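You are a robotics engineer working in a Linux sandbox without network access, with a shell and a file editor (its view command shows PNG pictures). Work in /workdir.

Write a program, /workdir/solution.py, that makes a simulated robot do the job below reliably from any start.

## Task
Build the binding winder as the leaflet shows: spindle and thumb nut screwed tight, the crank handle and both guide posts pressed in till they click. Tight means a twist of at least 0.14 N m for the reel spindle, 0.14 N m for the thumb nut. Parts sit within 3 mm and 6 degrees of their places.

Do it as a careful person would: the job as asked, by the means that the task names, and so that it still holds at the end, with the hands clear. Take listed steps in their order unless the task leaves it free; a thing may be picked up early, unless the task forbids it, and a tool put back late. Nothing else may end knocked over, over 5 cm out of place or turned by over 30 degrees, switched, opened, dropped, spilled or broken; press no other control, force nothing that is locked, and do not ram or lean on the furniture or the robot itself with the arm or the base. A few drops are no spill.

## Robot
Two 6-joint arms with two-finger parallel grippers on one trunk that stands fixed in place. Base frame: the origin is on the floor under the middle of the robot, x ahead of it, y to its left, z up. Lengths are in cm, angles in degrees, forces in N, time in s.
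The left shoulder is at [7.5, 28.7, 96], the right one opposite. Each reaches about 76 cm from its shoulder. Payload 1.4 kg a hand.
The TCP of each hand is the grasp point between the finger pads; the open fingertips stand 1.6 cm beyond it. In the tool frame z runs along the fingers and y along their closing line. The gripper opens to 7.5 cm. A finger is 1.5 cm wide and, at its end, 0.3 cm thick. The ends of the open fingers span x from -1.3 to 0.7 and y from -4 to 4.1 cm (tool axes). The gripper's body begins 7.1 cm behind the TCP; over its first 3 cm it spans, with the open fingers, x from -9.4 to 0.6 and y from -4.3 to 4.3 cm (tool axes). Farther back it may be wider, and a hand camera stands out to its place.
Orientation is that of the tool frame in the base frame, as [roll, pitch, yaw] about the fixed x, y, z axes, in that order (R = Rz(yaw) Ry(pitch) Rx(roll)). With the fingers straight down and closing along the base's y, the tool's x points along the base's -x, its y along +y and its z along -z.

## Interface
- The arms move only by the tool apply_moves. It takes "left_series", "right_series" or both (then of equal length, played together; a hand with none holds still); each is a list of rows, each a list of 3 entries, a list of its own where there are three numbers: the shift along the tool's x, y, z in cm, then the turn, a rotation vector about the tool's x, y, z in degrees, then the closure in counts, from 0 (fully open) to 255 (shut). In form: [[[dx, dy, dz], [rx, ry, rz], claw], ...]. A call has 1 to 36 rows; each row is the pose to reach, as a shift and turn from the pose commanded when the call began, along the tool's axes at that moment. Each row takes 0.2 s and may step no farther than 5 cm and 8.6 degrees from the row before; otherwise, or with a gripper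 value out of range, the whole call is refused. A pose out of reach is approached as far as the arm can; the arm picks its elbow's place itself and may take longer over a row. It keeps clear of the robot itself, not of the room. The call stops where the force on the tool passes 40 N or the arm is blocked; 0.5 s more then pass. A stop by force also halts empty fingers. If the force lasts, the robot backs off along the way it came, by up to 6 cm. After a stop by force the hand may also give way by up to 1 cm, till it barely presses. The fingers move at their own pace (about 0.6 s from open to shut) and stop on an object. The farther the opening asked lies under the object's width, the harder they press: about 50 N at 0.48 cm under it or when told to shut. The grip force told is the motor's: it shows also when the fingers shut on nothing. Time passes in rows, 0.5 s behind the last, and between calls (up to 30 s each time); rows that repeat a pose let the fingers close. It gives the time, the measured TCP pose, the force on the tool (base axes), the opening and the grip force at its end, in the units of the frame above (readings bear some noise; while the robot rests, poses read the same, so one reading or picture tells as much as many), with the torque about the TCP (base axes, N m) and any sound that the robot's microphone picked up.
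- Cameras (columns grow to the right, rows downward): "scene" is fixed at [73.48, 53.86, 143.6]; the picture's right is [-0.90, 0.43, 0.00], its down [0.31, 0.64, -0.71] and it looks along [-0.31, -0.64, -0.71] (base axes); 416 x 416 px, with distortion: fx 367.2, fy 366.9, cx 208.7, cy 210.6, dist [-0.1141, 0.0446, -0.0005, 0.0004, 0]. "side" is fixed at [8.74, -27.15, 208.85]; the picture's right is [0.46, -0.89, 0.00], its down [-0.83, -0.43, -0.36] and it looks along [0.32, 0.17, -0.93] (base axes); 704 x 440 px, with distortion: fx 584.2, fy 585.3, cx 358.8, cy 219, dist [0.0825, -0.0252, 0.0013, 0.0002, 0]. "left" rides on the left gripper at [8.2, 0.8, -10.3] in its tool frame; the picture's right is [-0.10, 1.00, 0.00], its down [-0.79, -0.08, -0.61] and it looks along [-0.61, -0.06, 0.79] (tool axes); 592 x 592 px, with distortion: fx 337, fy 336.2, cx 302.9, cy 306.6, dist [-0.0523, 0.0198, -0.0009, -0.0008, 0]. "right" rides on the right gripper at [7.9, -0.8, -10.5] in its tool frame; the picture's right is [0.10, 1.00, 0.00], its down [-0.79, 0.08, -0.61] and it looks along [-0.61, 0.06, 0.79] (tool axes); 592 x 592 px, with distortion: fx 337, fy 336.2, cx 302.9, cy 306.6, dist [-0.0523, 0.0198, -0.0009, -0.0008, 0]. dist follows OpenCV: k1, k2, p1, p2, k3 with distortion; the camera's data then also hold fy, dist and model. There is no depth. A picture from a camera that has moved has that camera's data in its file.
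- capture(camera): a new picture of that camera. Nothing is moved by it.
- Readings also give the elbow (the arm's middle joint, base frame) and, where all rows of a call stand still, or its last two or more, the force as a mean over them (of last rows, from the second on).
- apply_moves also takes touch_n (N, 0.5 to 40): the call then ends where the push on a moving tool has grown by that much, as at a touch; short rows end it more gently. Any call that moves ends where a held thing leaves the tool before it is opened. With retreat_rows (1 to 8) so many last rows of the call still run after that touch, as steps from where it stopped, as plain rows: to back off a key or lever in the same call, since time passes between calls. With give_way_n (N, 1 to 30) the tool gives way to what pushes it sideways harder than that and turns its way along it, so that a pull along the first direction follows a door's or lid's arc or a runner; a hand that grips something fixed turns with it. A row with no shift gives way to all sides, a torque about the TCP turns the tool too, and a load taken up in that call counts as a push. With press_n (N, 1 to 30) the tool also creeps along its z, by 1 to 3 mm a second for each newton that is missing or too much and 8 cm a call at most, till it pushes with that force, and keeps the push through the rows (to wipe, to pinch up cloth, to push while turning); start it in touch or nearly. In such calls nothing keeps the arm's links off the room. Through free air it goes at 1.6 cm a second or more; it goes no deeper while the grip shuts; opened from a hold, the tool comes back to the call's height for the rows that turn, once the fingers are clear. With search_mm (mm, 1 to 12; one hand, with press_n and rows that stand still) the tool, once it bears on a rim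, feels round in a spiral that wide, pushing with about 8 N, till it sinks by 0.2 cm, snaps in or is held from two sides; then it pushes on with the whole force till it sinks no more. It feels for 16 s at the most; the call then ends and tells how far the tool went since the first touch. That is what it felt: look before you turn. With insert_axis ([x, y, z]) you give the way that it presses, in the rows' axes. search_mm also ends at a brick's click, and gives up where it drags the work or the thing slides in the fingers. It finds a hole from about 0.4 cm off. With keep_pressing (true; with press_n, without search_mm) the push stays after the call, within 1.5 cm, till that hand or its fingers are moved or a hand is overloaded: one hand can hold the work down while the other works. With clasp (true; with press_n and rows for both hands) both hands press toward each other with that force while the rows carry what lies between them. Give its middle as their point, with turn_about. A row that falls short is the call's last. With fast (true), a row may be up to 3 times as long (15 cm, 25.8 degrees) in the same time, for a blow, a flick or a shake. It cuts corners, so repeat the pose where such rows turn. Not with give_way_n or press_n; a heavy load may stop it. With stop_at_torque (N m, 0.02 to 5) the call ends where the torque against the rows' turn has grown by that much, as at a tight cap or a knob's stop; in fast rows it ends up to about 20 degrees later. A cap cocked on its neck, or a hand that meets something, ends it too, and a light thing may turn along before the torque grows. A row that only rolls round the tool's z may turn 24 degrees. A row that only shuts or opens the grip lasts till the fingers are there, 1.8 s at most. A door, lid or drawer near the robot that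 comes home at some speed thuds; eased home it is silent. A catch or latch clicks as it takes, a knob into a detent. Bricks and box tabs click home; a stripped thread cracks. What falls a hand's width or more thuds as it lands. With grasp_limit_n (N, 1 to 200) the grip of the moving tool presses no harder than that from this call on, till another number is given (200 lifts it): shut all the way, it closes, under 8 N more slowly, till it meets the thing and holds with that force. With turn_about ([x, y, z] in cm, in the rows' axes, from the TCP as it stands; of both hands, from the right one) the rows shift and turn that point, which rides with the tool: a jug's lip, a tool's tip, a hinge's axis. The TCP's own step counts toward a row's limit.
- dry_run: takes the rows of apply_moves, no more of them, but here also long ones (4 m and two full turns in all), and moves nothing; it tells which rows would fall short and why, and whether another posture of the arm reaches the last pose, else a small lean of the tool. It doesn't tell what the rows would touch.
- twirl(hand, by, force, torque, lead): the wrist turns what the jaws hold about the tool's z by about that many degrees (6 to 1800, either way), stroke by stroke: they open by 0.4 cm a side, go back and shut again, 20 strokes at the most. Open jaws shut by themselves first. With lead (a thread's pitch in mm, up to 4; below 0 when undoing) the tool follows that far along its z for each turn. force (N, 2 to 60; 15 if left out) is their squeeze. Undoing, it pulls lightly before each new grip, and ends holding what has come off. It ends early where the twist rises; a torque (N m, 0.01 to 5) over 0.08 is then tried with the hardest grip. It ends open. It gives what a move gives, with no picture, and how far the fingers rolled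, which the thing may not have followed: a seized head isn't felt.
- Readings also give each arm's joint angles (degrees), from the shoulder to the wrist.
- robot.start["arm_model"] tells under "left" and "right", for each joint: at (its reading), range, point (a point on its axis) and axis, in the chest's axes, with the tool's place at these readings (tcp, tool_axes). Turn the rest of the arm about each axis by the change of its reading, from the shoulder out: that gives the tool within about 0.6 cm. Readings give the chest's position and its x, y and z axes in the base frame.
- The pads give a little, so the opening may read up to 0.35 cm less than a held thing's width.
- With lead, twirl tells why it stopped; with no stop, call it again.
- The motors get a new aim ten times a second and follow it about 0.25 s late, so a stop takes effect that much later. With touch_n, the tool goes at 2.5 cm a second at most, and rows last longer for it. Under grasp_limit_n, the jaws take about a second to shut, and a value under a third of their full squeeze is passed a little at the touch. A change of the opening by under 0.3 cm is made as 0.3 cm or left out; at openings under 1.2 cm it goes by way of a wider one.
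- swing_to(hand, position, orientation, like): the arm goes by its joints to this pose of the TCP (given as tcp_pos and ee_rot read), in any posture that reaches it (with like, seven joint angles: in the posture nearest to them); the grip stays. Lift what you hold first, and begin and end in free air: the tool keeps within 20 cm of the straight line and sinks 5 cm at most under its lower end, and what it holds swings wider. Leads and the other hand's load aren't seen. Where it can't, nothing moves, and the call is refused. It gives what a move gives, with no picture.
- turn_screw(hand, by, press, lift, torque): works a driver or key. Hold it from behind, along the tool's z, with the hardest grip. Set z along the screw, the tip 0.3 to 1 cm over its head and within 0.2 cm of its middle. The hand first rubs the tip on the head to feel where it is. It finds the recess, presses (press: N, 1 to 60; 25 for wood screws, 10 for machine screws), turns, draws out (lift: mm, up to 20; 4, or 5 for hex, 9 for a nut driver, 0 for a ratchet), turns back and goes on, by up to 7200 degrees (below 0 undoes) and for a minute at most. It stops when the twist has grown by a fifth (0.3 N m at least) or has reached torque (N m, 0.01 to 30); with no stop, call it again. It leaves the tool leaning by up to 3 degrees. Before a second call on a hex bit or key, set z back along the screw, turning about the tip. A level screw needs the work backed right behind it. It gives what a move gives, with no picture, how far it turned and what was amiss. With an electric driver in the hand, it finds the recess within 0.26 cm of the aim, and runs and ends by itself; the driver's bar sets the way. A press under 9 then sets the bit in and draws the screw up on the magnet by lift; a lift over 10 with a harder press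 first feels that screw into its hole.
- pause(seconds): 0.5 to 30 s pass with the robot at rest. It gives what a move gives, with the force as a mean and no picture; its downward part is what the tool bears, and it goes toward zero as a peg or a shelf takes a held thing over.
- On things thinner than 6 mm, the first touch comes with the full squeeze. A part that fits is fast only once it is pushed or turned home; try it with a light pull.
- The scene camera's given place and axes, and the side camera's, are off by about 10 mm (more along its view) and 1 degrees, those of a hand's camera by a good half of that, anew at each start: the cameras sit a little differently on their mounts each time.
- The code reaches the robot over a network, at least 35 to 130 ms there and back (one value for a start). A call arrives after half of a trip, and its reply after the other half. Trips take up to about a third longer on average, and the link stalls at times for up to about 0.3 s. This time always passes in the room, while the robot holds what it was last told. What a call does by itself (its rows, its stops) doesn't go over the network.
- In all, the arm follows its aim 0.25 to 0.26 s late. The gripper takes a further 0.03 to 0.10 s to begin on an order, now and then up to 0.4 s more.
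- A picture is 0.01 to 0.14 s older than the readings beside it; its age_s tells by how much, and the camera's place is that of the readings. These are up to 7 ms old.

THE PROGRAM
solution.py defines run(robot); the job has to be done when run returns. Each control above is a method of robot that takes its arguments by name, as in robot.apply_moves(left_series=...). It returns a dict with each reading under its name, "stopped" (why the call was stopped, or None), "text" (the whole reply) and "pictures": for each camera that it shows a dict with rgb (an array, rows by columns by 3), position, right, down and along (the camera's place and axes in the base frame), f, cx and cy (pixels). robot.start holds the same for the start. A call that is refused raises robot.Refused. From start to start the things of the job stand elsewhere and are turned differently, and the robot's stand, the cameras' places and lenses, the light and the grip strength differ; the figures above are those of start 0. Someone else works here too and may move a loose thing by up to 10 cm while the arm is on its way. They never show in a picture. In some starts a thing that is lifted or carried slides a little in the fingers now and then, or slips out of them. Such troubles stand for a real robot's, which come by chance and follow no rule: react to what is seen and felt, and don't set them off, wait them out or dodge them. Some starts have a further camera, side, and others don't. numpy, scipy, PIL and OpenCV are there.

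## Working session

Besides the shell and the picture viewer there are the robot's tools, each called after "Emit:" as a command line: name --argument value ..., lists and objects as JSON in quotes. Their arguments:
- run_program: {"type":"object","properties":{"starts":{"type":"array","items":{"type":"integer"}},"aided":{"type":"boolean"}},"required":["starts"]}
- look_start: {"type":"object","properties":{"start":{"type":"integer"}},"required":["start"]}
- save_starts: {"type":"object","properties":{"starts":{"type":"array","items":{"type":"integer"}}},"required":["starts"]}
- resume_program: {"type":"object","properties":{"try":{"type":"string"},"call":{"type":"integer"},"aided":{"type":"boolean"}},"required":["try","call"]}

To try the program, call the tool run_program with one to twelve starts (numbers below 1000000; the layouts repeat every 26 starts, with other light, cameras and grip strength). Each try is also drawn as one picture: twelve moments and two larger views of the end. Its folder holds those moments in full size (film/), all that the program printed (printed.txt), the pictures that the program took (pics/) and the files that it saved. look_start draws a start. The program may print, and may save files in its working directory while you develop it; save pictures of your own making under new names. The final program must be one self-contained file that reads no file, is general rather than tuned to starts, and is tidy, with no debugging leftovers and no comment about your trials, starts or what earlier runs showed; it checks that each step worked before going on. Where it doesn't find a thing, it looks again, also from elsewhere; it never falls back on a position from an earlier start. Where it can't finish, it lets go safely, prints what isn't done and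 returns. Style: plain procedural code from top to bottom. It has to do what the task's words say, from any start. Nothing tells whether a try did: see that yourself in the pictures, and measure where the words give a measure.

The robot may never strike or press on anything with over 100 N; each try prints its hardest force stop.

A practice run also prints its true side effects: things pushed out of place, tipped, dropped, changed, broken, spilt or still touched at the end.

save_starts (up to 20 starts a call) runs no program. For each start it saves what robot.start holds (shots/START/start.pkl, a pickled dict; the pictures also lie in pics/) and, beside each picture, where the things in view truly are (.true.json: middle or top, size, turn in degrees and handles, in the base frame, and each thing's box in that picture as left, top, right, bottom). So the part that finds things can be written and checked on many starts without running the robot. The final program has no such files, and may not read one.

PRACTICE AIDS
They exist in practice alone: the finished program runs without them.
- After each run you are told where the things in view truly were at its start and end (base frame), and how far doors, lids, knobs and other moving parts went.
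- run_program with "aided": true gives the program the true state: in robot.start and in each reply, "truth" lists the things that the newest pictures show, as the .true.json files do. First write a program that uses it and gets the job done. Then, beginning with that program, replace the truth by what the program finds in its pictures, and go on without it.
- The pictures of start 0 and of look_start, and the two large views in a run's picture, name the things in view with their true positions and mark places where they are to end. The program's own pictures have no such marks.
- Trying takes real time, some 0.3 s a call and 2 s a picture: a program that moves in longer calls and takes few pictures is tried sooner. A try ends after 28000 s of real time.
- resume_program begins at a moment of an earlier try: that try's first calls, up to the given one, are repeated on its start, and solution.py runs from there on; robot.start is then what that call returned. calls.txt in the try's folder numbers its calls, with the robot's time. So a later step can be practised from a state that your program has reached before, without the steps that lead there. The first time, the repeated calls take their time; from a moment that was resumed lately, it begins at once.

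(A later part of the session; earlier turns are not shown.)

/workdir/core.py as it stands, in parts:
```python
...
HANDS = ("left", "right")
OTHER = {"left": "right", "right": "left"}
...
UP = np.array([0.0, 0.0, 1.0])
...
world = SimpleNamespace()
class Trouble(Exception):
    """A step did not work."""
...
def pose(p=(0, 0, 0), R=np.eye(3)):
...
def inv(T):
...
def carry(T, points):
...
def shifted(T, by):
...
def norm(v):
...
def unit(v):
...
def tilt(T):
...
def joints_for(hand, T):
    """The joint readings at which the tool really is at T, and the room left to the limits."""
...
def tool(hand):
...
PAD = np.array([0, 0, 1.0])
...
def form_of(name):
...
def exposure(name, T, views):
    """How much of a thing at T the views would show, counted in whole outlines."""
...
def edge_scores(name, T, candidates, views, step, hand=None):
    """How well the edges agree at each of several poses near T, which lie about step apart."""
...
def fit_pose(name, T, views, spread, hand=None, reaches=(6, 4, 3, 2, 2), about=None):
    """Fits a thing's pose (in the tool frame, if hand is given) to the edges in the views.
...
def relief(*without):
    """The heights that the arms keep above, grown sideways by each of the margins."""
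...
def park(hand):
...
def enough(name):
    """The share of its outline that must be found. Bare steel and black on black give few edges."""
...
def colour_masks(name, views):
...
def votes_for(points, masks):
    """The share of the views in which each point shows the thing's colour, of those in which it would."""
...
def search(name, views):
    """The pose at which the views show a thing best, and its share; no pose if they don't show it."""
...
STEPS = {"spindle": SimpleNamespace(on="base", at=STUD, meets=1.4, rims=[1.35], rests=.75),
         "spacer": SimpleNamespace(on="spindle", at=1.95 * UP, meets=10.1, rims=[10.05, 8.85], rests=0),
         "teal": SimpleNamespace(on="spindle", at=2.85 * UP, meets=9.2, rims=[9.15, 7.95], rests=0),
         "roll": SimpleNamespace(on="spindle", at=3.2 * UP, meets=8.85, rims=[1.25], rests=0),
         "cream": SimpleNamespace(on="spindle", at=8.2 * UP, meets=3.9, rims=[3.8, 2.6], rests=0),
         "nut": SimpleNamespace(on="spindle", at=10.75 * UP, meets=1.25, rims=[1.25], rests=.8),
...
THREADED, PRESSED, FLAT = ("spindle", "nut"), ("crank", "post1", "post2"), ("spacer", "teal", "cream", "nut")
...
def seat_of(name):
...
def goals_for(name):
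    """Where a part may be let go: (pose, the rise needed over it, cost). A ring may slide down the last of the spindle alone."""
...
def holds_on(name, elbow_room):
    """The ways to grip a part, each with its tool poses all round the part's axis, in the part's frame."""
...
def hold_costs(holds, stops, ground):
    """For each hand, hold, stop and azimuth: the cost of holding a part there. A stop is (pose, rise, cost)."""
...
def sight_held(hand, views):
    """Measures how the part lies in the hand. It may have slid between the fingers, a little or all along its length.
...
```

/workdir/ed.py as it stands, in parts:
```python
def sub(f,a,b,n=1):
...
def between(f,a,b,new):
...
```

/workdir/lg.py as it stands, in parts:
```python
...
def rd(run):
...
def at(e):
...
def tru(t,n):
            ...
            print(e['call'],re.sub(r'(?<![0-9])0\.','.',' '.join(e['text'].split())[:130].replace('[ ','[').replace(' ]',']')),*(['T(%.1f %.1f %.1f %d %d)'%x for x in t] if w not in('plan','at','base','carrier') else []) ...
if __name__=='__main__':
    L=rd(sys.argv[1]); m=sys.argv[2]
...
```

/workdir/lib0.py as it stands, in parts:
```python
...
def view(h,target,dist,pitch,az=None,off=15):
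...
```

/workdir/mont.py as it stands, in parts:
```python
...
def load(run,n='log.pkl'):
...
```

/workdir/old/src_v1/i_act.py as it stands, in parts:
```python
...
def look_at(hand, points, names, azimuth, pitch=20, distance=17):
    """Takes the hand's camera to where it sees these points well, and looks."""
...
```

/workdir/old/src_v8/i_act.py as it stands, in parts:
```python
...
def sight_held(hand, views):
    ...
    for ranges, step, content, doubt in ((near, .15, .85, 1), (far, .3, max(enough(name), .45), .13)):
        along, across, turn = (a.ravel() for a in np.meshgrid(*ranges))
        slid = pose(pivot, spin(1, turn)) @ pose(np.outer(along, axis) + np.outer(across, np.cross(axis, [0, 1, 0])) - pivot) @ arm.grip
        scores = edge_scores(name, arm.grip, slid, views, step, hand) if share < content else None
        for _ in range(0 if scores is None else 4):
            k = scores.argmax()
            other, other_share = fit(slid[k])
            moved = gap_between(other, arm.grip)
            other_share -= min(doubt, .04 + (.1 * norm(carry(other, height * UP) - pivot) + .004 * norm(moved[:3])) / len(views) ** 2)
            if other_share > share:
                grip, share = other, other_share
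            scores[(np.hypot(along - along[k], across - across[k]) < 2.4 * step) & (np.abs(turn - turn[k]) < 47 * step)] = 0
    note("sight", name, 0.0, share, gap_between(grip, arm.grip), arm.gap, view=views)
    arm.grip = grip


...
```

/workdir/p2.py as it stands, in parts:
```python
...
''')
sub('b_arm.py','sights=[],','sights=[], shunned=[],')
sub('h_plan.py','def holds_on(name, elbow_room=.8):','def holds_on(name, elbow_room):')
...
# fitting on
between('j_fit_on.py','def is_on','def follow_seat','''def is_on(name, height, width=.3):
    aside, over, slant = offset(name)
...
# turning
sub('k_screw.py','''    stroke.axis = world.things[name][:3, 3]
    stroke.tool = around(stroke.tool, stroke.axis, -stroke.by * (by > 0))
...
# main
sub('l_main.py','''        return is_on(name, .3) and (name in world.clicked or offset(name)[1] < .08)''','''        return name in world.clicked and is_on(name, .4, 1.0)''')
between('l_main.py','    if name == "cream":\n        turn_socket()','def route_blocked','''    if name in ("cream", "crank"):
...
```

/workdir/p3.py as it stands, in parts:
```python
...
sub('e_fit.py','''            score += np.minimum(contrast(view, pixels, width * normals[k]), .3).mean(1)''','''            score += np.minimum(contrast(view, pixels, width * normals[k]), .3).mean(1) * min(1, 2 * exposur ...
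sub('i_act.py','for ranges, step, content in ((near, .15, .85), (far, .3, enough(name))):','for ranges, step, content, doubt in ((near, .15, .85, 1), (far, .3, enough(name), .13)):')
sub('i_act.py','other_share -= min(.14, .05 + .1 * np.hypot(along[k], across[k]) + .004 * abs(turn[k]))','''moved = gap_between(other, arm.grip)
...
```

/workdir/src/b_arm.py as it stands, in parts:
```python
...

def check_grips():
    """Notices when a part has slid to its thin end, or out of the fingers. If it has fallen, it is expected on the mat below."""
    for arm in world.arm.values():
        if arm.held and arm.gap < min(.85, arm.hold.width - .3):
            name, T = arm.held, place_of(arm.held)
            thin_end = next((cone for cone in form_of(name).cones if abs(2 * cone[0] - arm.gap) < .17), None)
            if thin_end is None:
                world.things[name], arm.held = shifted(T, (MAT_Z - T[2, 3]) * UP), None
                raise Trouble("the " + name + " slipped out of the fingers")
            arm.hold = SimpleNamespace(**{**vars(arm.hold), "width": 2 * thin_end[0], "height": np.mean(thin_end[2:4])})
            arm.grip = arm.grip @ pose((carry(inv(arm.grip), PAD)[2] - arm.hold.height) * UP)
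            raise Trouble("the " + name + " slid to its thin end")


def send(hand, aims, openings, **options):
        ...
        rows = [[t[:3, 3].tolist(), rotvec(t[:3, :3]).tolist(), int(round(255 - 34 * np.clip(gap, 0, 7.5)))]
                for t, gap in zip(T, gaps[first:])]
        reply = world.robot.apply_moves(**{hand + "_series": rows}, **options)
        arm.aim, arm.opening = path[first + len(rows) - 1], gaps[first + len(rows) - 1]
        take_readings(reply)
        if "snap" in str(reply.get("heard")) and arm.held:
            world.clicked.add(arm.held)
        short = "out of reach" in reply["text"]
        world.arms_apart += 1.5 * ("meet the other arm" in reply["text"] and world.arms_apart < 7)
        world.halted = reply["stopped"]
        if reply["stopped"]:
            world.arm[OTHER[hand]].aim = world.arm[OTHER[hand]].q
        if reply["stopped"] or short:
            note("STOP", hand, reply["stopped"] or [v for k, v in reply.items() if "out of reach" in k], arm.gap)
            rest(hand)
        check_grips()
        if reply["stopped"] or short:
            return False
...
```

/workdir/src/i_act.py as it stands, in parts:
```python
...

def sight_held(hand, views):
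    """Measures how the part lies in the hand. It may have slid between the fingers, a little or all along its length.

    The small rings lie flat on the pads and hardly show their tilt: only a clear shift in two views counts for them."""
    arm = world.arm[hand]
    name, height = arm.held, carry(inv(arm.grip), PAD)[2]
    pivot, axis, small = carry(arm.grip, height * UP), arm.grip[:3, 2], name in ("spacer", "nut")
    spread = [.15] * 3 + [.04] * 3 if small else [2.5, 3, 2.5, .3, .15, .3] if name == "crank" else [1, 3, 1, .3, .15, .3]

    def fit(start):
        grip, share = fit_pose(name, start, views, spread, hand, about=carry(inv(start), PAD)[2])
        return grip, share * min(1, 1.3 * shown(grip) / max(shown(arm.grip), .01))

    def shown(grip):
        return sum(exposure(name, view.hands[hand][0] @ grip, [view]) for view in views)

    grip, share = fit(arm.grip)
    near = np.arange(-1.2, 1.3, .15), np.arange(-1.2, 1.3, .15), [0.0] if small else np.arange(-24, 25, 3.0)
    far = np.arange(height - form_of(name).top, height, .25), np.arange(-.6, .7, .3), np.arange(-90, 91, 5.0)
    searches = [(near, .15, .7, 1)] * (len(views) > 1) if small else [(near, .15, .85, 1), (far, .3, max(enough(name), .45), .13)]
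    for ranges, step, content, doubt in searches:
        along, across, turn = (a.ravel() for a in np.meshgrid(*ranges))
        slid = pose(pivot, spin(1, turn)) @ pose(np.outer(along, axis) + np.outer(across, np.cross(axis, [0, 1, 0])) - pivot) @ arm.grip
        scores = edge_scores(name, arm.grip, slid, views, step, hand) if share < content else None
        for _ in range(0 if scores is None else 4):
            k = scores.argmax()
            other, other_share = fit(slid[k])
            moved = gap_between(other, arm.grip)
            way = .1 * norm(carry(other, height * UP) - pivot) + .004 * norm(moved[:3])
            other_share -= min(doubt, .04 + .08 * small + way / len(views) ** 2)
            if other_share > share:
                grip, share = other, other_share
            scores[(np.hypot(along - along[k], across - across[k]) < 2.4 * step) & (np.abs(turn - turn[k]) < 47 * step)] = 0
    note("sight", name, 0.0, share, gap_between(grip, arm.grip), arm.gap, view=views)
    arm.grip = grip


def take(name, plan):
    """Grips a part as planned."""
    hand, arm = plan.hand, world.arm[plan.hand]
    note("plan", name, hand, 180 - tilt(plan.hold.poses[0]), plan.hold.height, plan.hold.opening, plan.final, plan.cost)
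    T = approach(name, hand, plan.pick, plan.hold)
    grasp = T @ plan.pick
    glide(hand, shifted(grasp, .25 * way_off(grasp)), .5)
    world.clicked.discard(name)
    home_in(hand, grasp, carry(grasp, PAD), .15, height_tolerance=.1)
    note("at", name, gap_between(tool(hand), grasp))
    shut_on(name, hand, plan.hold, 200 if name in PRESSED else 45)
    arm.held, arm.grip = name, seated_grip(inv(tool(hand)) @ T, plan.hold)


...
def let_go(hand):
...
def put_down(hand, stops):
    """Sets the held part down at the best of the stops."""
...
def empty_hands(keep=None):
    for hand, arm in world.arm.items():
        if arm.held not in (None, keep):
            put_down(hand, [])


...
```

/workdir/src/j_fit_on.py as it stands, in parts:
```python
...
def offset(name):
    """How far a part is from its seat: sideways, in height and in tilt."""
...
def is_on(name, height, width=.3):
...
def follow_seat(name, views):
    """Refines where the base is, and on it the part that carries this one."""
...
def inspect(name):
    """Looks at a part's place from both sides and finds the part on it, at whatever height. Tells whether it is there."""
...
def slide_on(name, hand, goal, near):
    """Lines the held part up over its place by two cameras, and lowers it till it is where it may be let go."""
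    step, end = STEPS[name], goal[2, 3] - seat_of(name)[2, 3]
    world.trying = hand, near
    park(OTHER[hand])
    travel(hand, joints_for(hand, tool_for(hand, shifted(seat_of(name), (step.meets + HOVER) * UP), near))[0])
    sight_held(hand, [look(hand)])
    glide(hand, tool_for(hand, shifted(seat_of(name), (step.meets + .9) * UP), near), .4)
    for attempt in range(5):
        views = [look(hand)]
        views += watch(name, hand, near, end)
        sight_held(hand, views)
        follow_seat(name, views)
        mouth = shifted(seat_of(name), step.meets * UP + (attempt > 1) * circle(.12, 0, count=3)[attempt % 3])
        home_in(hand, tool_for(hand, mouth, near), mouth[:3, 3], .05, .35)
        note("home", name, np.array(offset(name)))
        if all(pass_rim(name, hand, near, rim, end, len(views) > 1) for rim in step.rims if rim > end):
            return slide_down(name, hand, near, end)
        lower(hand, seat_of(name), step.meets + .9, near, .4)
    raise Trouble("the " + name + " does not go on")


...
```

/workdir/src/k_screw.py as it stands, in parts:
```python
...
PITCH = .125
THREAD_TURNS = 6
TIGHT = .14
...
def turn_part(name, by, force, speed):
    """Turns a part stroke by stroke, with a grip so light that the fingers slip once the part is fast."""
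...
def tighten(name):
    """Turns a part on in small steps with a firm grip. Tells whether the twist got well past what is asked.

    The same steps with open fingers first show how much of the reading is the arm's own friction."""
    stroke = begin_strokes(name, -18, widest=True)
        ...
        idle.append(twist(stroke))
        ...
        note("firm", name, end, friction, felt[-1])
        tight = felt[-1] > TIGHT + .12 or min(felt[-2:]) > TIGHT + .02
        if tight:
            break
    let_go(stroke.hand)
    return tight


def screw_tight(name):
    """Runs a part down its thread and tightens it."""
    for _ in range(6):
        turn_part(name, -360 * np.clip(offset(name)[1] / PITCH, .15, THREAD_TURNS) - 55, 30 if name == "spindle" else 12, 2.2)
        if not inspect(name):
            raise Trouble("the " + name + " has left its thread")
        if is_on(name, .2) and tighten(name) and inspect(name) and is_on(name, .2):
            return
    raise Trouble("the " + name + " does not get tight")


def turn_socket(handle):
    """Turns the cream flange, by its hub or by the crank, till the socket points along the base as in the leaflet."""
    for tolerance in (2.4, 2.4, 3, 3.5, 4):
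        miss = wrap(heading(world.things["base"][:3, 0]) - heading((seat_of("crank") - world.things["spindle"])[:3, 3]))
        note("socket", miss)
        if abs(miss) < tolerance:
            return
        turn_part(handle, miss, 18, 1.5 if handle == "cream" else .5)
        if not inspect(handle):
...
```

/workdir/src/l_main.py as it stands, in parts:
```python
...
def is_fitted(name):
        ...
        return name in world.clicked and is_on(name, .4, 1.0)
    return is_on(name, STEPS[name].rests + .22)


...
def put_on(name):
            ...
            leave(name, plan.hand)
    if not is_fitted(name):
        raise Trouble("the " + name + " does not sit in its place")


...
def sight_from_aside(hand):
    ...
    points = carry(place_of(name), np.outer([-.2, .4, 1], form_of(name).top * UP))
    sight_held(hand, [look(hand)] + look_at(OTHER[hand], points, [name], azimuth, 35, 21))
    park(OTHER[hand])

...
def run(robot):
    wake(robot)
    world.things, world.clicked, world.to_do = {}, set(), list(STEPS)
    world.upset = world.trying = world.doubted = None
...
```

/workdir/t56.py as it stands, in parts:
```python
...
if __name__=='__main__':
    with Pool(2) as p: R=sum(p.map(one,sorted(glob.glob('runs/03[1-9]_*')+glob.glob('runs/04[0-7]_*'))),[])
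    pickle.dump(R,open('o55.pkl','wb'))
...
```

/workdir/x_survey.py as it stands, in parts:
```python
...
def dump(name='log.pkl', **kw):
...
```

View /workdir/v/a.png

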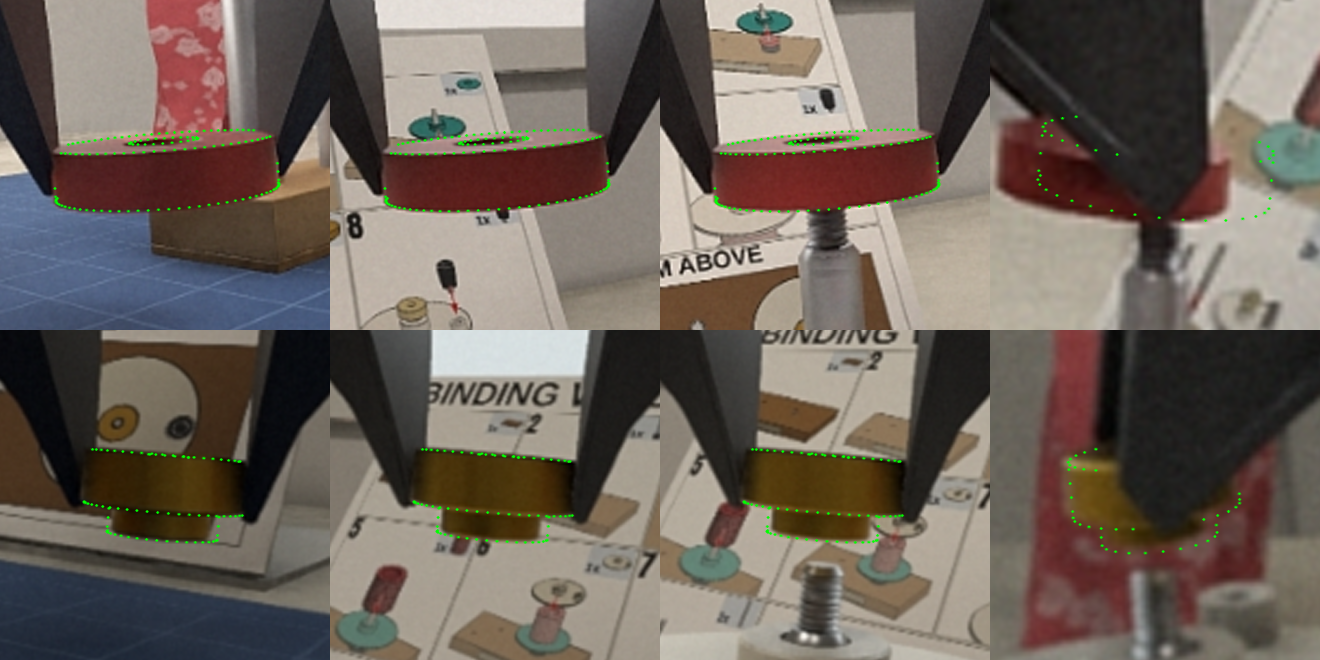

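```bash
cd /workdir && cat > t57.py <<'E'
import lg,numpy as np,core as c,glob,pickle,re,sys
from multiprocessing import Pool
from core import *
def cands(hand,views):
    arm = world.arm[hand]
    name, height = arm.held, carry(inv(arm.grip), PAD)[2]
    pivot, axis = carry(arm.grip, height * UP), arm.grip[:3, 2]
    spread=[.15]*3+[.04]*3
    masks=colour_masks(name,views[1:])
    def fit(start):
        grip, share = fit_pose(name, start, views, spread, hand, about=carry(inv(start), PAD)[2])
        col=votes_for(carry(views[1].hands[hand][0]@grip,form_of(name).skin),masks).mean()
        return grip, share * min(1, 1.3 * shown(grip) / max(shown(arm.grip), .01)), col, norm(carry(grip, height * UP) - pivot)
    def shown(grip):
        return sum(exposure(name, view.hands[hand][0] @ grip, [view]) for view in views)
    out=[fit(arm.grip)]
    along, across = (a.ravel() for a in np.meshgrid(np.arange(-1.2, 1.3, .15), np.arange(-1.2, 1.3, .15)))
    slid = pose(np.outer(along, axis) + np.outer(across, np.cross(axis, [0, 1, 0]))) @ arm.grip
    scores = edge_scores(name, arm.grip, slid, views, .15, hand)
    for _ in range(4):
        k = scores.argmax(); out.append(fit(slid[k]))
        scores[np.hypot(along - along[k], across - across[k]) < .36] = 0
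    return out
def one(d):
    try: L=lg.rd(d[5:]+'/')
    except Exception: return []
    out=[]; G=None; rng=np.random.default_rng(len(L['log']))
    for i,e in enumerate(L['log'][:-1]):
        w=e['text'].split()
        if w[0]=='at': G=None; contact=False
        if w[0]=='rim': contact=True
        if w[0]=='sight' and w[1] in ('nut','spacer') and not contact:
            n=w[1]; h=[h for h,a in e['arm'].items() if a.held==n][0]
            if G is None: G=e['arm'][h].grip
            vs=lg.at(e); world.arm[h].grip=G
            if len(vs)==1: c.sight_held(h,vs); G=world.arm[h].grip; continue
            nxt=next((x for x in L['log'][i:i+6] if x['text'].startswith(('home','STOP'))),None)
            t=lg.tru(e['truth'],n); ts=lg.tru(e['truth'],'spindle')
            if nxt and t and ts:
                T=tool(h); zc={'nut':.725,'spacer':.45}[n]; sp=carry(nxt['things']['spindle'],6*UP)
                los=unit(carry(G,zc*UP)-world.arm[h].mount[:3,3])
                for kind,by in (('none',0*UP),('los',los*rng.choice([-1,1])*rng.uniform(.3,.7)),('slide',G[:3,2]*rng.uniform(.3,.6))):
                    world.arm[h].grip=shifted(G,by)
                    out.append((d[5:],e['call'],n,kind,[(carry(T@g,zc*UP)-sp-(np.array(t[0][:3])-ts[0][:3]),*r) for g,*r in cands(h,vs)]))
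            contact=True
    return out
if __name__=='__main__':
    with Pool(2) as p: R=sum(p.map(one,sorted(glob.glob('runs/03[1-9]_*')+glob.glob('runs/04[0-7]_*'))),[])
    pickle.dump(R,open('o57.pkl','wb'))
E
OMP_NUM_THREADS=1 OPENBLAS_NUM_THREADS=1 timeout 560 python3 t57.py | grep -v ^pics; cat > t58.py <<'E'
import pickle,numpy as np
np.set_printoptions(precision=2,suppress=True,linewidth=170)
R=pickle.load(open('o57.pkl','rb'))
for doubt,w,veto in ((9,0,0),(.04,0,0),(.12,0,0),(.04,0,1),(.08,0,1),(.04,.5,0),(.04,1,0),(.08,1,0),(.04,2,0),(.08,2,0),(.12,2,0),(.12,4,0)):
    line='%.2f %.1f %d '%(doubt,w,veto)
    for n in ('spacer','nut'):
        for kind in ('none','los','slide'):
            E=[]
            for x in R:
                if x[2]==n and x[3]==kind:
                    cs=x[4]; sc=[s+w*col-(k>0)*(doubt+.025*mv+veto*(col<cs[0][2]-.005)) for k,(p,s,col,mv) in enumerate(cs)]
                    E.append(np.linalg.norm(cs[np.argmax(sc)][0][:2]))
            E=np.array(E); line+=' | %s %s %d>.25 max %.2f'%(n[0],kind,(E>.25).sum(),E.max())
    print(line)
print(len(R)/6)
E
python3 t58.py
```

```text
9.00 0.0 0  | s none 1>.25 max 0.66 | s los 64>.25 max 0.82 | s slide 1>.25 max 0.67 | n none 0>.25 max 0.22 | n los 61>.25 max 0.77 | n slide 0>.25 max 0.24
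0.04 0.0 0  | s none 0>.25 max 0.17 | s los 0>.25 max 0.23 | s slide 0>.25 max 0.16 | n none 4>.25 max 0.64 | n los 17>.25 max 1.09 | n slide 8>.25 max 0.63
0.12 0.0 0  | s none 1>.25 max 0.66 | s los 5>.25 max 0.52 | s slide 0>.25 max 0.16 | n none 1>.25 max 0.62 | n los 29>.25 max 0.69 | n slide 8>.25 max 0.63
0.04 0.0 1  | s none 1>.25 max 0.66 | s los 25>.25 max 0.82 | s slide 26>.25 max 1.07 | n none 4>.25 max 0.64 | n los 40>.25 max 0.69 | n slide 19>.25 max 0.83
0.08 0.0 1  | s none 1>.25 max 0.66 | s los 25>.25 max 0.82 | s slide 26>.25 max 1.07 | n none 1>.25 max 0.62 | n los 43>.25 max 0.69 | n slide 19>.25 max 0.83
0.04 0.5 0  | s none 0>.25 max 0.16 | s los 1>.25 max 0.52 | s slide 0>.25 max 0.16 | n none 6>.25 max 0.72 | n los 19>.25 max 0.69 | n slide 8>.25 max 0.69
0.04 1.0 0  | s none 0>.25 max 0.16 | s los 4>.25 max 0.52 | s slide 0>.25 max 0.16 | n none 7>.25 max 0.72 | n los 19>.25 max 0.69 | n slide 15>.25 max 0.69
0.08 1.0 0  | s none 1>.25 max 0.66 | s los 5>.25 max 0.52 | s slide 0>.25 max 0.16 | n none 3>.25 max 0.62 | n los 27>.25 max 0.69 | n slide 15>.25 max 0.69
0.04 2.0 0  | s none 4>.25 max 0.91 | s los 7>.25 max 0.67 | s slide 4>.25 max 0.91 | n none 15>.25 max 0.72 | n los 25>.25 max 1.06 | n slide 22>.25 max 0.85
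0.08 2.0 0  | s none 1>.25 max 0.66 | s los 14>.25 max 0.73 | s slide 4>.25 max 0.91 | n none 13>.25 max 0.72 | n los 28>.25 max 1.06 | n slide 22>.25 max 0.85
0.12 2.0 0  | s none 1>.25 max 0.66 | s los 16>.25 max 0.73 | s slide 4>.25 max 0.91 | n none 11>.25 max 0.72 | n los 36>.25 max 0.69 | n slide 22>.25 max 0.85
0.12 4.0 0  | s none 11>.25 max 1.08 | s los 30>.25 max 0.99 | s slide 23>.25 max 0.91 | n none 17>.25 max 0.68 | n los 45>.25 max 1.06 | n slide 30>.25 max 0.85
70.5
```

```bash
cd /workdir && cat > t59.py <<'E'
import lg,numpy as np,core as c,glob,pickle,re
H={'nut':[],'spindle':[]}; S={}
for d in sorted(glob.glob('runs/03[1-9]_*')+glob.glob('runs/04[0-7]_*')):
    try: L=pickle.load(open(d+'/log.pkl','rb'))
    except Exception: continue
    fresh=None
    for e in L['log']:
        w=e['text'].split()
        if w[0]=='rim': fresh=w[1]
        if w[0]=='inspect':
            if fresh==w[1]:
                o=np.array(re.search(r'\[(.*)\]',e['text']).group(1).split(),float); t=lg.tru(e['truth'],w[1])
                S.setdefault(w[1],[]).append(float(w[2]))
                if fresh in H: H[fresh].append((o[1],float(w[2]),d[5:],e['call'],t and t[0][2:]))
            fresh=None
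for n in H:
    h=sorted(H[n]); print(n,len(h),np.percentile([x[0] for x in h],[5,50,95])); print(*h[:5],*h[-3:],sep='\n')
for n in S: print(n,np.sort(S[n])[:8])
E
python3 t59.py
```

```text
nut 71 [0.8  0.83 0.86]
(np.float64(0.46), 0.47, '047_start124', 411, (89.2, -48.0, 19))
(np.float64(0.77), 0.9, '040_start66', 350, (89.4, 16.0, 0))
(np.float64(0.78), 0.88, '035_start55', 377, (89.4, -84.0, 0))
(np.float64(0.79), 0.92, '031_start37', 373, (89.4, 80.0, 0))
(np.float64(0.8), 0.79, '040_start67', 360, (89.4, 132.0, 0))
(np.float64(0.86), 0.87, '040_start65', 409, (89.4, 105.0, 0))
(np.float64(0.87), 0.9, '044_start85', 374, (89.4, -9.0, 0))
(np.float64(0.87), 0.91, '037_start76', 372, (89.4, 8.0, 0))
spindle 75 [0.77 0.84 0.86]
(np.float64(-2.78), 0.37, '041_start68', 105, (77.0, 79.0, 113))
(np.float64(0.73), 0.7, '047_start126', 76, (83.8, 103.0, 0))
(np.float64(0.73), 0.77, '047_start121', 85, (83.8, 143.0, 0))
(np.float64(0.77), 0.76, '047_start116', 80, (83.8, -115.0, 0))
(np.float64(0.77), 0.81, '031_start39', 124, (83.8, -108.0, 0))
(np.float64(0.86), 0.8, '031_start34', 144, (83.8, -164.0, 0))
(np.float64(0.87), 0.74, '040_start69', 81, (83.8, 153.0, 0))
(np.float64(0.87), 0.75, '031_start27', 95, (83.8, 107.0, 0))
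spindle [0.37 0.66 0.67 0.68 0.68 0.68 0.68 0.69]
spacer [0.86 0.86 0.88 0.88 0.88 0.89 0.89 0.89]
teal [0.71 0.71 0.71 0.71 0.73 0.73 0.73 0.74]
roll [0.9  0.91 0.92 0.92 0.92 0.92 0.93 0.93]
cream [0.59 0.61 0.62 0.62 0.63 0.63 0.63 0.63]
nut [0.47 0.69 0.74 0.74 0.76 0.76 0.77 0.78]
crank [0.62 0.63 0.66 0.68 0.69 0.69 0.69 0.7 ]
post1 [0.67 0.68 0.68 0.69 0.7  0.7  0.71 0.71]
post2 [0.71 0.72 0.73 0.75 0.76 0.76 0.77 0.77]
```

```bash
cd /workdir && python3 - <<'E'
from ed import between,sub
sub('i_act.py','def sight_held(hand, views):','def sight_held(hand, views, wary=False):')
sub('i_act.py','The small rings lie flat on the pads and hardly show their tilt: only a clear shift in two views counts for them."""',
 'The small rings show too little of themselves for that: they are taken to lie as they were gripped, unless wary."""')
sub('i_act.py','''    searches = [(near, .15, .7, 1)] * (len(views) > 1) if small else [(near, .15, .85, 1), (far, .3, max(enough(name), .45), .13)]
    for ranges, step, content, doubt in searches:''','''    searches = [(near, .15, .85, 1), (far, .3, max(enough(name), .45), .13)]
    for ranges, step, content, doubt in searches[:wary and len(views) > 1] if small else searches:''')
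sub('i_act.py','''            way = .1 * norm(carry(other, height * UP) - pivot) + .004 * norm(moved[:3])
            other_share -= min(doubt, .04 + .08 * small + way / len(views) ** 2)
''','''            other_share -= min(doubt, .04 + (.1 * norm(carry(other, height * UP) - pivot) + .004 * norm(moved[:3])) / len(views) ** 2)
''')
sub('i_act.py','''    world.clicked.discard(name)
''','''    world.clicked.discard(name)
    world.off_thread.discard(name)
''')
sub('j_fit_on.py','''        sight_held(hand, views)
        follow_seat(name, views)''','''        sight_held(hand, views, wary=attempt > 0)
        follow_seat(name, views)''')
sub('j_fit_on.py','''    raise Trouble("the " + name + " does not go on")''','''    put_down(hand, [])
    raise Trouble("the " + name + " does not go on")''')
sub('l_main.py','look_at(OTHER[hand], points, [name], azimuth, 35, 21))','look_at(OTHER[hand], points, [name], azimuth, 35, 21), wary=True)')
sub('l_main.py','    return is_on(name, STEPS[name].rests + .22)','    return name not in world.off_thread and is_on(name, STEPS[name].rests + .22)')
sub('l_main.py','''    if not is_fitted(name):
        raise Trouble("the " + name + " does not sit in its place")''','''    if name in THREADED and offset(name)[1] < STEPS[name].rests - .22:
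        world.off_thread.add(name)
    if not is_fitted(name):
        raise Trouble("the " + name + " does not sit in its place")''')
sub('l_main.py','world.things, world.clicked, world.to_do = {}, set(), list(STEPS)','world.things, world.clicked, world.off_thread, world.to_do = {}, set(), set(), list(STEPS)')
sub('k_screw.py','Tells whether the twist got well past what is asked.','Returns the twist that it surely bore.')
sub('k_screw.py','''        tight = felt[-1] > TIGHT + .12 or min(felt[-2:]) > TIGHT + .02
        if tight:
            break
    let_go(stroke.hand)
    return tight
''','''        borne = max(felt[-1] - .12, min(felt[-2:]) - .02)
        if borne > TIGHT:
            break
    let_go(stroke.hand)
    return borne
''')
between('k_screw.py','def screw_tight(name):','def turn_socket','''def screw_tight(name):
    """Runs a part down its thread and tightens it. One that spins idly or never sinks has missed the thread."""
    borne = []
    for _ in range(6):
        turn_part(name, -360 * np.clip(offset(name)[1] / PITCH, .15, THREAD_TURNS) - 55, 30 if name == "spindle" else 12, 2.2)
        if not inspect(name):
            raise Trouble("the " + name + " has left its thread")
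        if offset(name)[1] > STEPS[name].rests - .1:
            break
        if is_on(name, .2):
            borne.append(tighten(name))
            if borne[-1] > TIGHT and inspect(name) and is_on(name, .2):
                return
    if offset(name)[1] > STEPS[name].rests - .1 or len(borne) > 4 and max(borne) < TIGHT / 2:
        world.off_thread.add(name)
    raise Trouble("the " + name + " does not get tight")


''')
sub('b_arm.py','''        world.arms_apart += 1.5 * ("meet the other arm" in reply["text"] and world.arms_apart < 7)
''','''        crowded = "meet the other arm" in reply["text"]
        world.arms_apart += 1.5 * (crowded and world.arms_apart < 7)
''')
sub('b_arm.py','''        check_grips()
        if reply["stopped"] or short:
''','''        check_grips()
        if crowded and arm.held and not world.arm[OTHER[hand]].held:
            park(OTHER[hand])
        if reply["stopped"] or short:
''')
E
./mk.sh x_dbg.py; cat > t60.py <<'E'
import lg,numpy as np,core as c,glob,pickle,re
first={}
for d in sorted(glob.glob('runs/03[1-9]_*')+glob.glob('runs/04[0-7]_*')):
    try: L=pickle.load(open(d+'/log.pkl','rb'))
    except Exception: continue
    st=None
    for e in L['log']:
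        w=e['text'].split()
        if w[0]=='strokes' and float(w[-1])<-2000: st=w[1]
        if w[0]=='inspect' and st==w[1]:
            o=np.array(re.search(r'\[(.*)\]',e['text']).group(1).split(),float); first.setdefault(st,[]).append((o[1],d[5:],e['call'])); st=None
for n in first: print(n,sorted(first[n])[-6:])
E
python3 t60.py; python3 lg.py 047_113 t 270 300 guess | cut -c1-140
```

```text
spindle [(np.float64(0.12), '035_start51', 196), (np.float64(0.12), '037_start62', 223), (np.float64(0.12), '043_start68', 204), (np.float64(0.12), '044_start83', 166), (np.float64(0.13), '035_start44', 183), (np.float64(0.86), '047_start113', 99)]
nut [(np.float64(0.11), '037_start76', 467), (np.float64(0.11), '041_start68', 576), (np.float64(0.11), '044_start86', 496), (np.float64(0.12), '035_start44', 468), (np.float64(0.12), '037_start61', 571), (np.float64(0.13), '037_start102', 489)]
271 home spacer [.06 10.32 1.97] T(67.2 2.3 89.9 -113 4)
272 rim spacer 10.05 .10 [.19 8.98 .35] [-2. .1 1.5] T(66.9 2.5 88.5 -112 1)
273 rim spacer 8.85 .10 [.06 8.26 .08] [.7 . 1.8] T(67.2 2.4 87.8 -112 2)
285 base .88 [. -. -.09 .03 . .] [True, True]
285 inspect spacer .92 [.01 -.02 .53] T(67.3 2.4 79.5 -112 0)
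285 DONE spacer T(67.3 2.4 79.5 -112 0)
287 confirm teal .87 [-.01 .03 -.03 -.08 -.09 -.03] T(72.8 35.2 75.1 -74 0)
287 TROUBLE teal no hand gets at the teal T(72.8 35.2 75.1 -74 0)
295 confirm base .79 [-.01 -.01 .01 -.02 . .] T(67.1 6.9 76.3 -89 0)
297 confirm block 1.00 [.01 -. -.01 -.07 -.05 -.01] T(53.2 -16.5 75.2 -90 0)
299 confirm teal .83 [-. .01 -.01 .03 -.01 -.02] T(72.8 35.2 75.1 -74 0)
299 TROUBLE teal no hand gets at the teal T(72.8 35.2 75.1 -74 0)
```

```bash
cd /workdir && cat > t61.py <<'E'
import lg,numpy as np,core as c
from core import *
for run,call in (('047_113',287),('044_87',260),('037_61',270),('031_35',270)):
    L=lg.rd(run)
    e=[e for e in L['log'] if e['text'].startswith('confirm teal')][0]
    lg.at(e); world.arms_apart=5.8
    print(run,e['call'],world.mat,world.things['spindle'][:3,3],[a.error[[2,3,4,21,22,23]] for a in world.arm.values()])
    for name in ('teal','roll','cream','nut','crank','post1','post2'):
        keep=dict(world.things)
        for earlier in list(STEPS)[:list(STEPS).index(name)]: world.things[earlier]=seat_of(earlier)
        holds=holds_on(name,.8); g=relief(name)
        s=hold_costs(holds,[(world.things[name],3,0)],g); en=hold_costs(holds,goals_for(name),g)
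        rooms=[]
        for hand in HANDS:
            P=np.array([h.poses for h in holds]); best=-99
            for T,rise,_ in goals_for(name):
                r=np.minimum(joints_for(hand,T@P)[1],joints_for(hand,pose(rise*UP)@T@P)[1]); best=max(best,r.max())
            rooms.append(best)
        print('  ',name,'start',s.min((1,2,3)),'end',en.min((1,2,3)),'room',np.array(rooms),'max pitch',max(180-tilt(h.poses[0]) for h in holds))
        world.things=keep
E
python3 t61.py
```

```text
047_113 287 [64.5  7. ] [68.48  2.38 77.09] [array([-0.38, -5.89, -3.81, -1.26, -0.02,  0.52]), array([ 0.01, -0.62, -0.28,  1.02,  0.05, -0.31])]
   teal start [1.47  inf] end [1.56 0.48] room [14.31 13.44] max pitch 62.5
   roll start [0.01  inf] end [0.49 0.34] room [41.57 41.24] max pitch 150.0
   cream start [ inf 0.14] end [0.5  0.54] room [13.31 12.36] max pitch 62.5
   nut start [0.15 0.14] end [0.44 0.46] room [14.68 13.81] max pitch 180.0
   crank start [ inf 1.05] end [0.61 0.31] room [35.27 48.05] max pitch 150.0
   post1 start [0.9  0.04] end [0.27  inf] room [45.09  6.48] max pitch 150.0
   post2 start [0.21 0.04] end [0.17 0.66] room [58.71 15.23] max pitch 150.0
044_87 260 [61.5  7.5] [64.97  3.03 77.11] [array([-0.71, -5.7 , -3.87, -4.44,  0.41,  0.47]), array([-0.18, -0.62, -0.27, -2.01,  0.53, -0.26])]
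   teal start [1.73  inf] end [1.6  0.41] room [16.02 15.18] max pitch 62.5
   roll start [0.02  inf] end [0.4  0.33] room [42.67 42.56] max pitch 150.0
   cream start [ inf 0.14] end [1.88 0.45] room [14.96 14.07] max pitch 62.5
   nut start [0.15 0.14] end [1.53 0.4 ] room [16.33 15.52] max pitch 180.0
   crank start [ inf 0.93] end [0.85 0.28] room [37.36 49.27] max pitch 150.0
   post1 start [0.9  0.04] end [0.28  inf] room [45.23  7.16] max pitch 150.0
   post2 start [0.21 0.04] end [0.17 0.65] room [58.92 15.48] max pitch 150.0
037_61 266 [63.   7.5] [66.09  3.16 77.07] [array([-0.53, -5.73, -3.76, -2.73,  0.29,  0.53]), array([-0.09, -0.71, -0.28, -0.5 ,  0.53, -0.15])]
   teal start [1.41  inf] end [0.32 0.36] room [19.53 16.83] max pitch 62.5
   roll start [0.01  inf] end [0.32 0.32] room [42.9  43.34] max pitch 150.0
   cream start [ inf 0.14] end [0.34 0.39] room [18.49 15.73] max pitch 62.5
   nut start [0.14 0.14] end [0.32 0.35] room [19.88 17.18] max pitch 180.0
   crank start [ inf 0.81] end [0.52 0.27] room [38.88 49.27] max pitch 150.0
   post1 start [0.88 0.04] end [0.26  inf] room [45.4   7.72] max pitch 150.0
   post2 start [0.2  0.04] end [0.16 0.65] room [59.56 15.4 ] max pitch 150.0
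031_35 266 [63.   6.5] [66.21  2.11 77.08] [array([-0.78, -5.73, -3.77, -2.86, -0.63,  0.39]), array([ 0.07, -0.75, -0.32, -0.49, -0.45, -0.21])]
   teal start [1.57  inf] end [1.38 0.37] room [17.99 16.49] max pitch 62.5
   roll start [0.02  inf] end [0.41 0.32] room [42.84 43.41] max pitch 150.0
   cream start [ inf 0.14] end [0.37 0.4 ] room [16.98 15.44] max pitch 62.5
   nut start [0.14 0.14] end [0.34 0.36] room [18.38 16.91] max pitch 180.0
   crank start [3.23 0.9 ] end [0.8  0.27] room [37.4  48.87] max pitch 150.0
   post1 start [0.21 0.07] end [0.28  inf] room [44.86  7.43] max pitch 150.0
   post2 start [0.28 0.04] end [0.17 0.66] room [58.52 15.19] max pitch 150.0
```

```bash
cd /workdir; ls; wc -l src/*; cat t61.py
```

```text
body.py
cal1.pkl
cal1.py
cal2.py
cal3.pkl
cal3.py
core.py
dbg.py
dims.py
ed.py
ev.py
final.py
jq.py
kin.py
lg.py
lib0.py
mk.sh
mkcp.py
mkfinal.py
mont.py
o1.txt
o2.txt
o55.pkl
o57.pkl
o_028_3.pkl
o_029_14.pkl
old
p1.py
p2.py
p3.py
pics
plot.py
r29.sh
replay.py
rt.py
runs
sh.py
shots
solution.py
src
st.py
start0
sv.py
t1.py
t10.py
t11.py
t12.py
t13.py
t14.py
t15.py
t16.py
t17.py
t18.py
t19.py
t2.py
t20.py
t21.py
t22.py
t23.py
t24.py
t25.py
t26.py
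t27.py
t28.py
t29.py
t29b.py
t3.py
t30.py
t31.py
t32.py
t33.py
t34.py
t35.py
t36.py
t37.py
t38.py
t39.py
t4.py
t40.py
t41.py
t42.py
t43.py
t44.py
t45.py
t46.py
t47.py
t48.py
t49.py
t5.py
t50.py
t51.py
t52.py
t53.py
t54.py
t55.py
t56.py
t57.py
t58.py
t59.py
t6.py
t60.py
t61.py
t7.py
t8.py
t9.py
tr.py
v
vis.py
x_dbg.py
x_e.py
x_survey.py
   110 src/a_head.py
   325 src/b_arm.py
   135 src/c_shapes.py
   216 src/d_grid.py
   132 src/e_fit.py
   186 src/f_space.py
   361 src/g_survey.py
   220 src/h_plan.py
   189 src/i_act.py
   160 src/j_fit_on.py
   113 src/k_screw.py
   173 src/l_main.py
  2320 total
import lg,numpy as np,core as c
from core import *
for run,call in (('047_113',287),('044_87',260),('037_61',270),('031_35',270)):
    L=lg.rd(run)
    e=[e for e in L['log'] if e['text'].startswith('confirm teal')][0]
    lg.at(e); world.arms_apart=5.8
    print(run,e['call'],world.mat,world.things['spindle'][:3,3],[a.error[[2,3,4,21,22,23]] for a in world.arm.values()])
    for name in ('teal','roll','cream','nut','crank','post1','post2'):
        keep=dict(world.things)
        for earlier in list(STEPS)[:list(STEPS).index(name)]: world.things[earlier]=seat_of(earlier)
        holds=holds_on(name,.8); g=relief(name)
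        s=hold_costs(holds,[(world.things[name],3,0)],g); en=hold_costs(holds,goals_for(name),g)
        rooms=[]
        for hand in HANDS:
            P=np.array([h.poses for h in holds]); best=-99
            for T,rise,_ in goals_for(name):
                r=np.minimum(joints_for(hand,T@P)[1],joints_for(hand,pose(rise*UP)@T@P)[1]); best=max(best,r.max())
            rooms.append(best)
        print('  ',name,'start',s.min((1,2,3)),'end',en.min((1,2,3)),'room',np.array(rooms),'max pitch',max(180-tilt(h.poses[0]) for h in holds))
        world.things=keep
```

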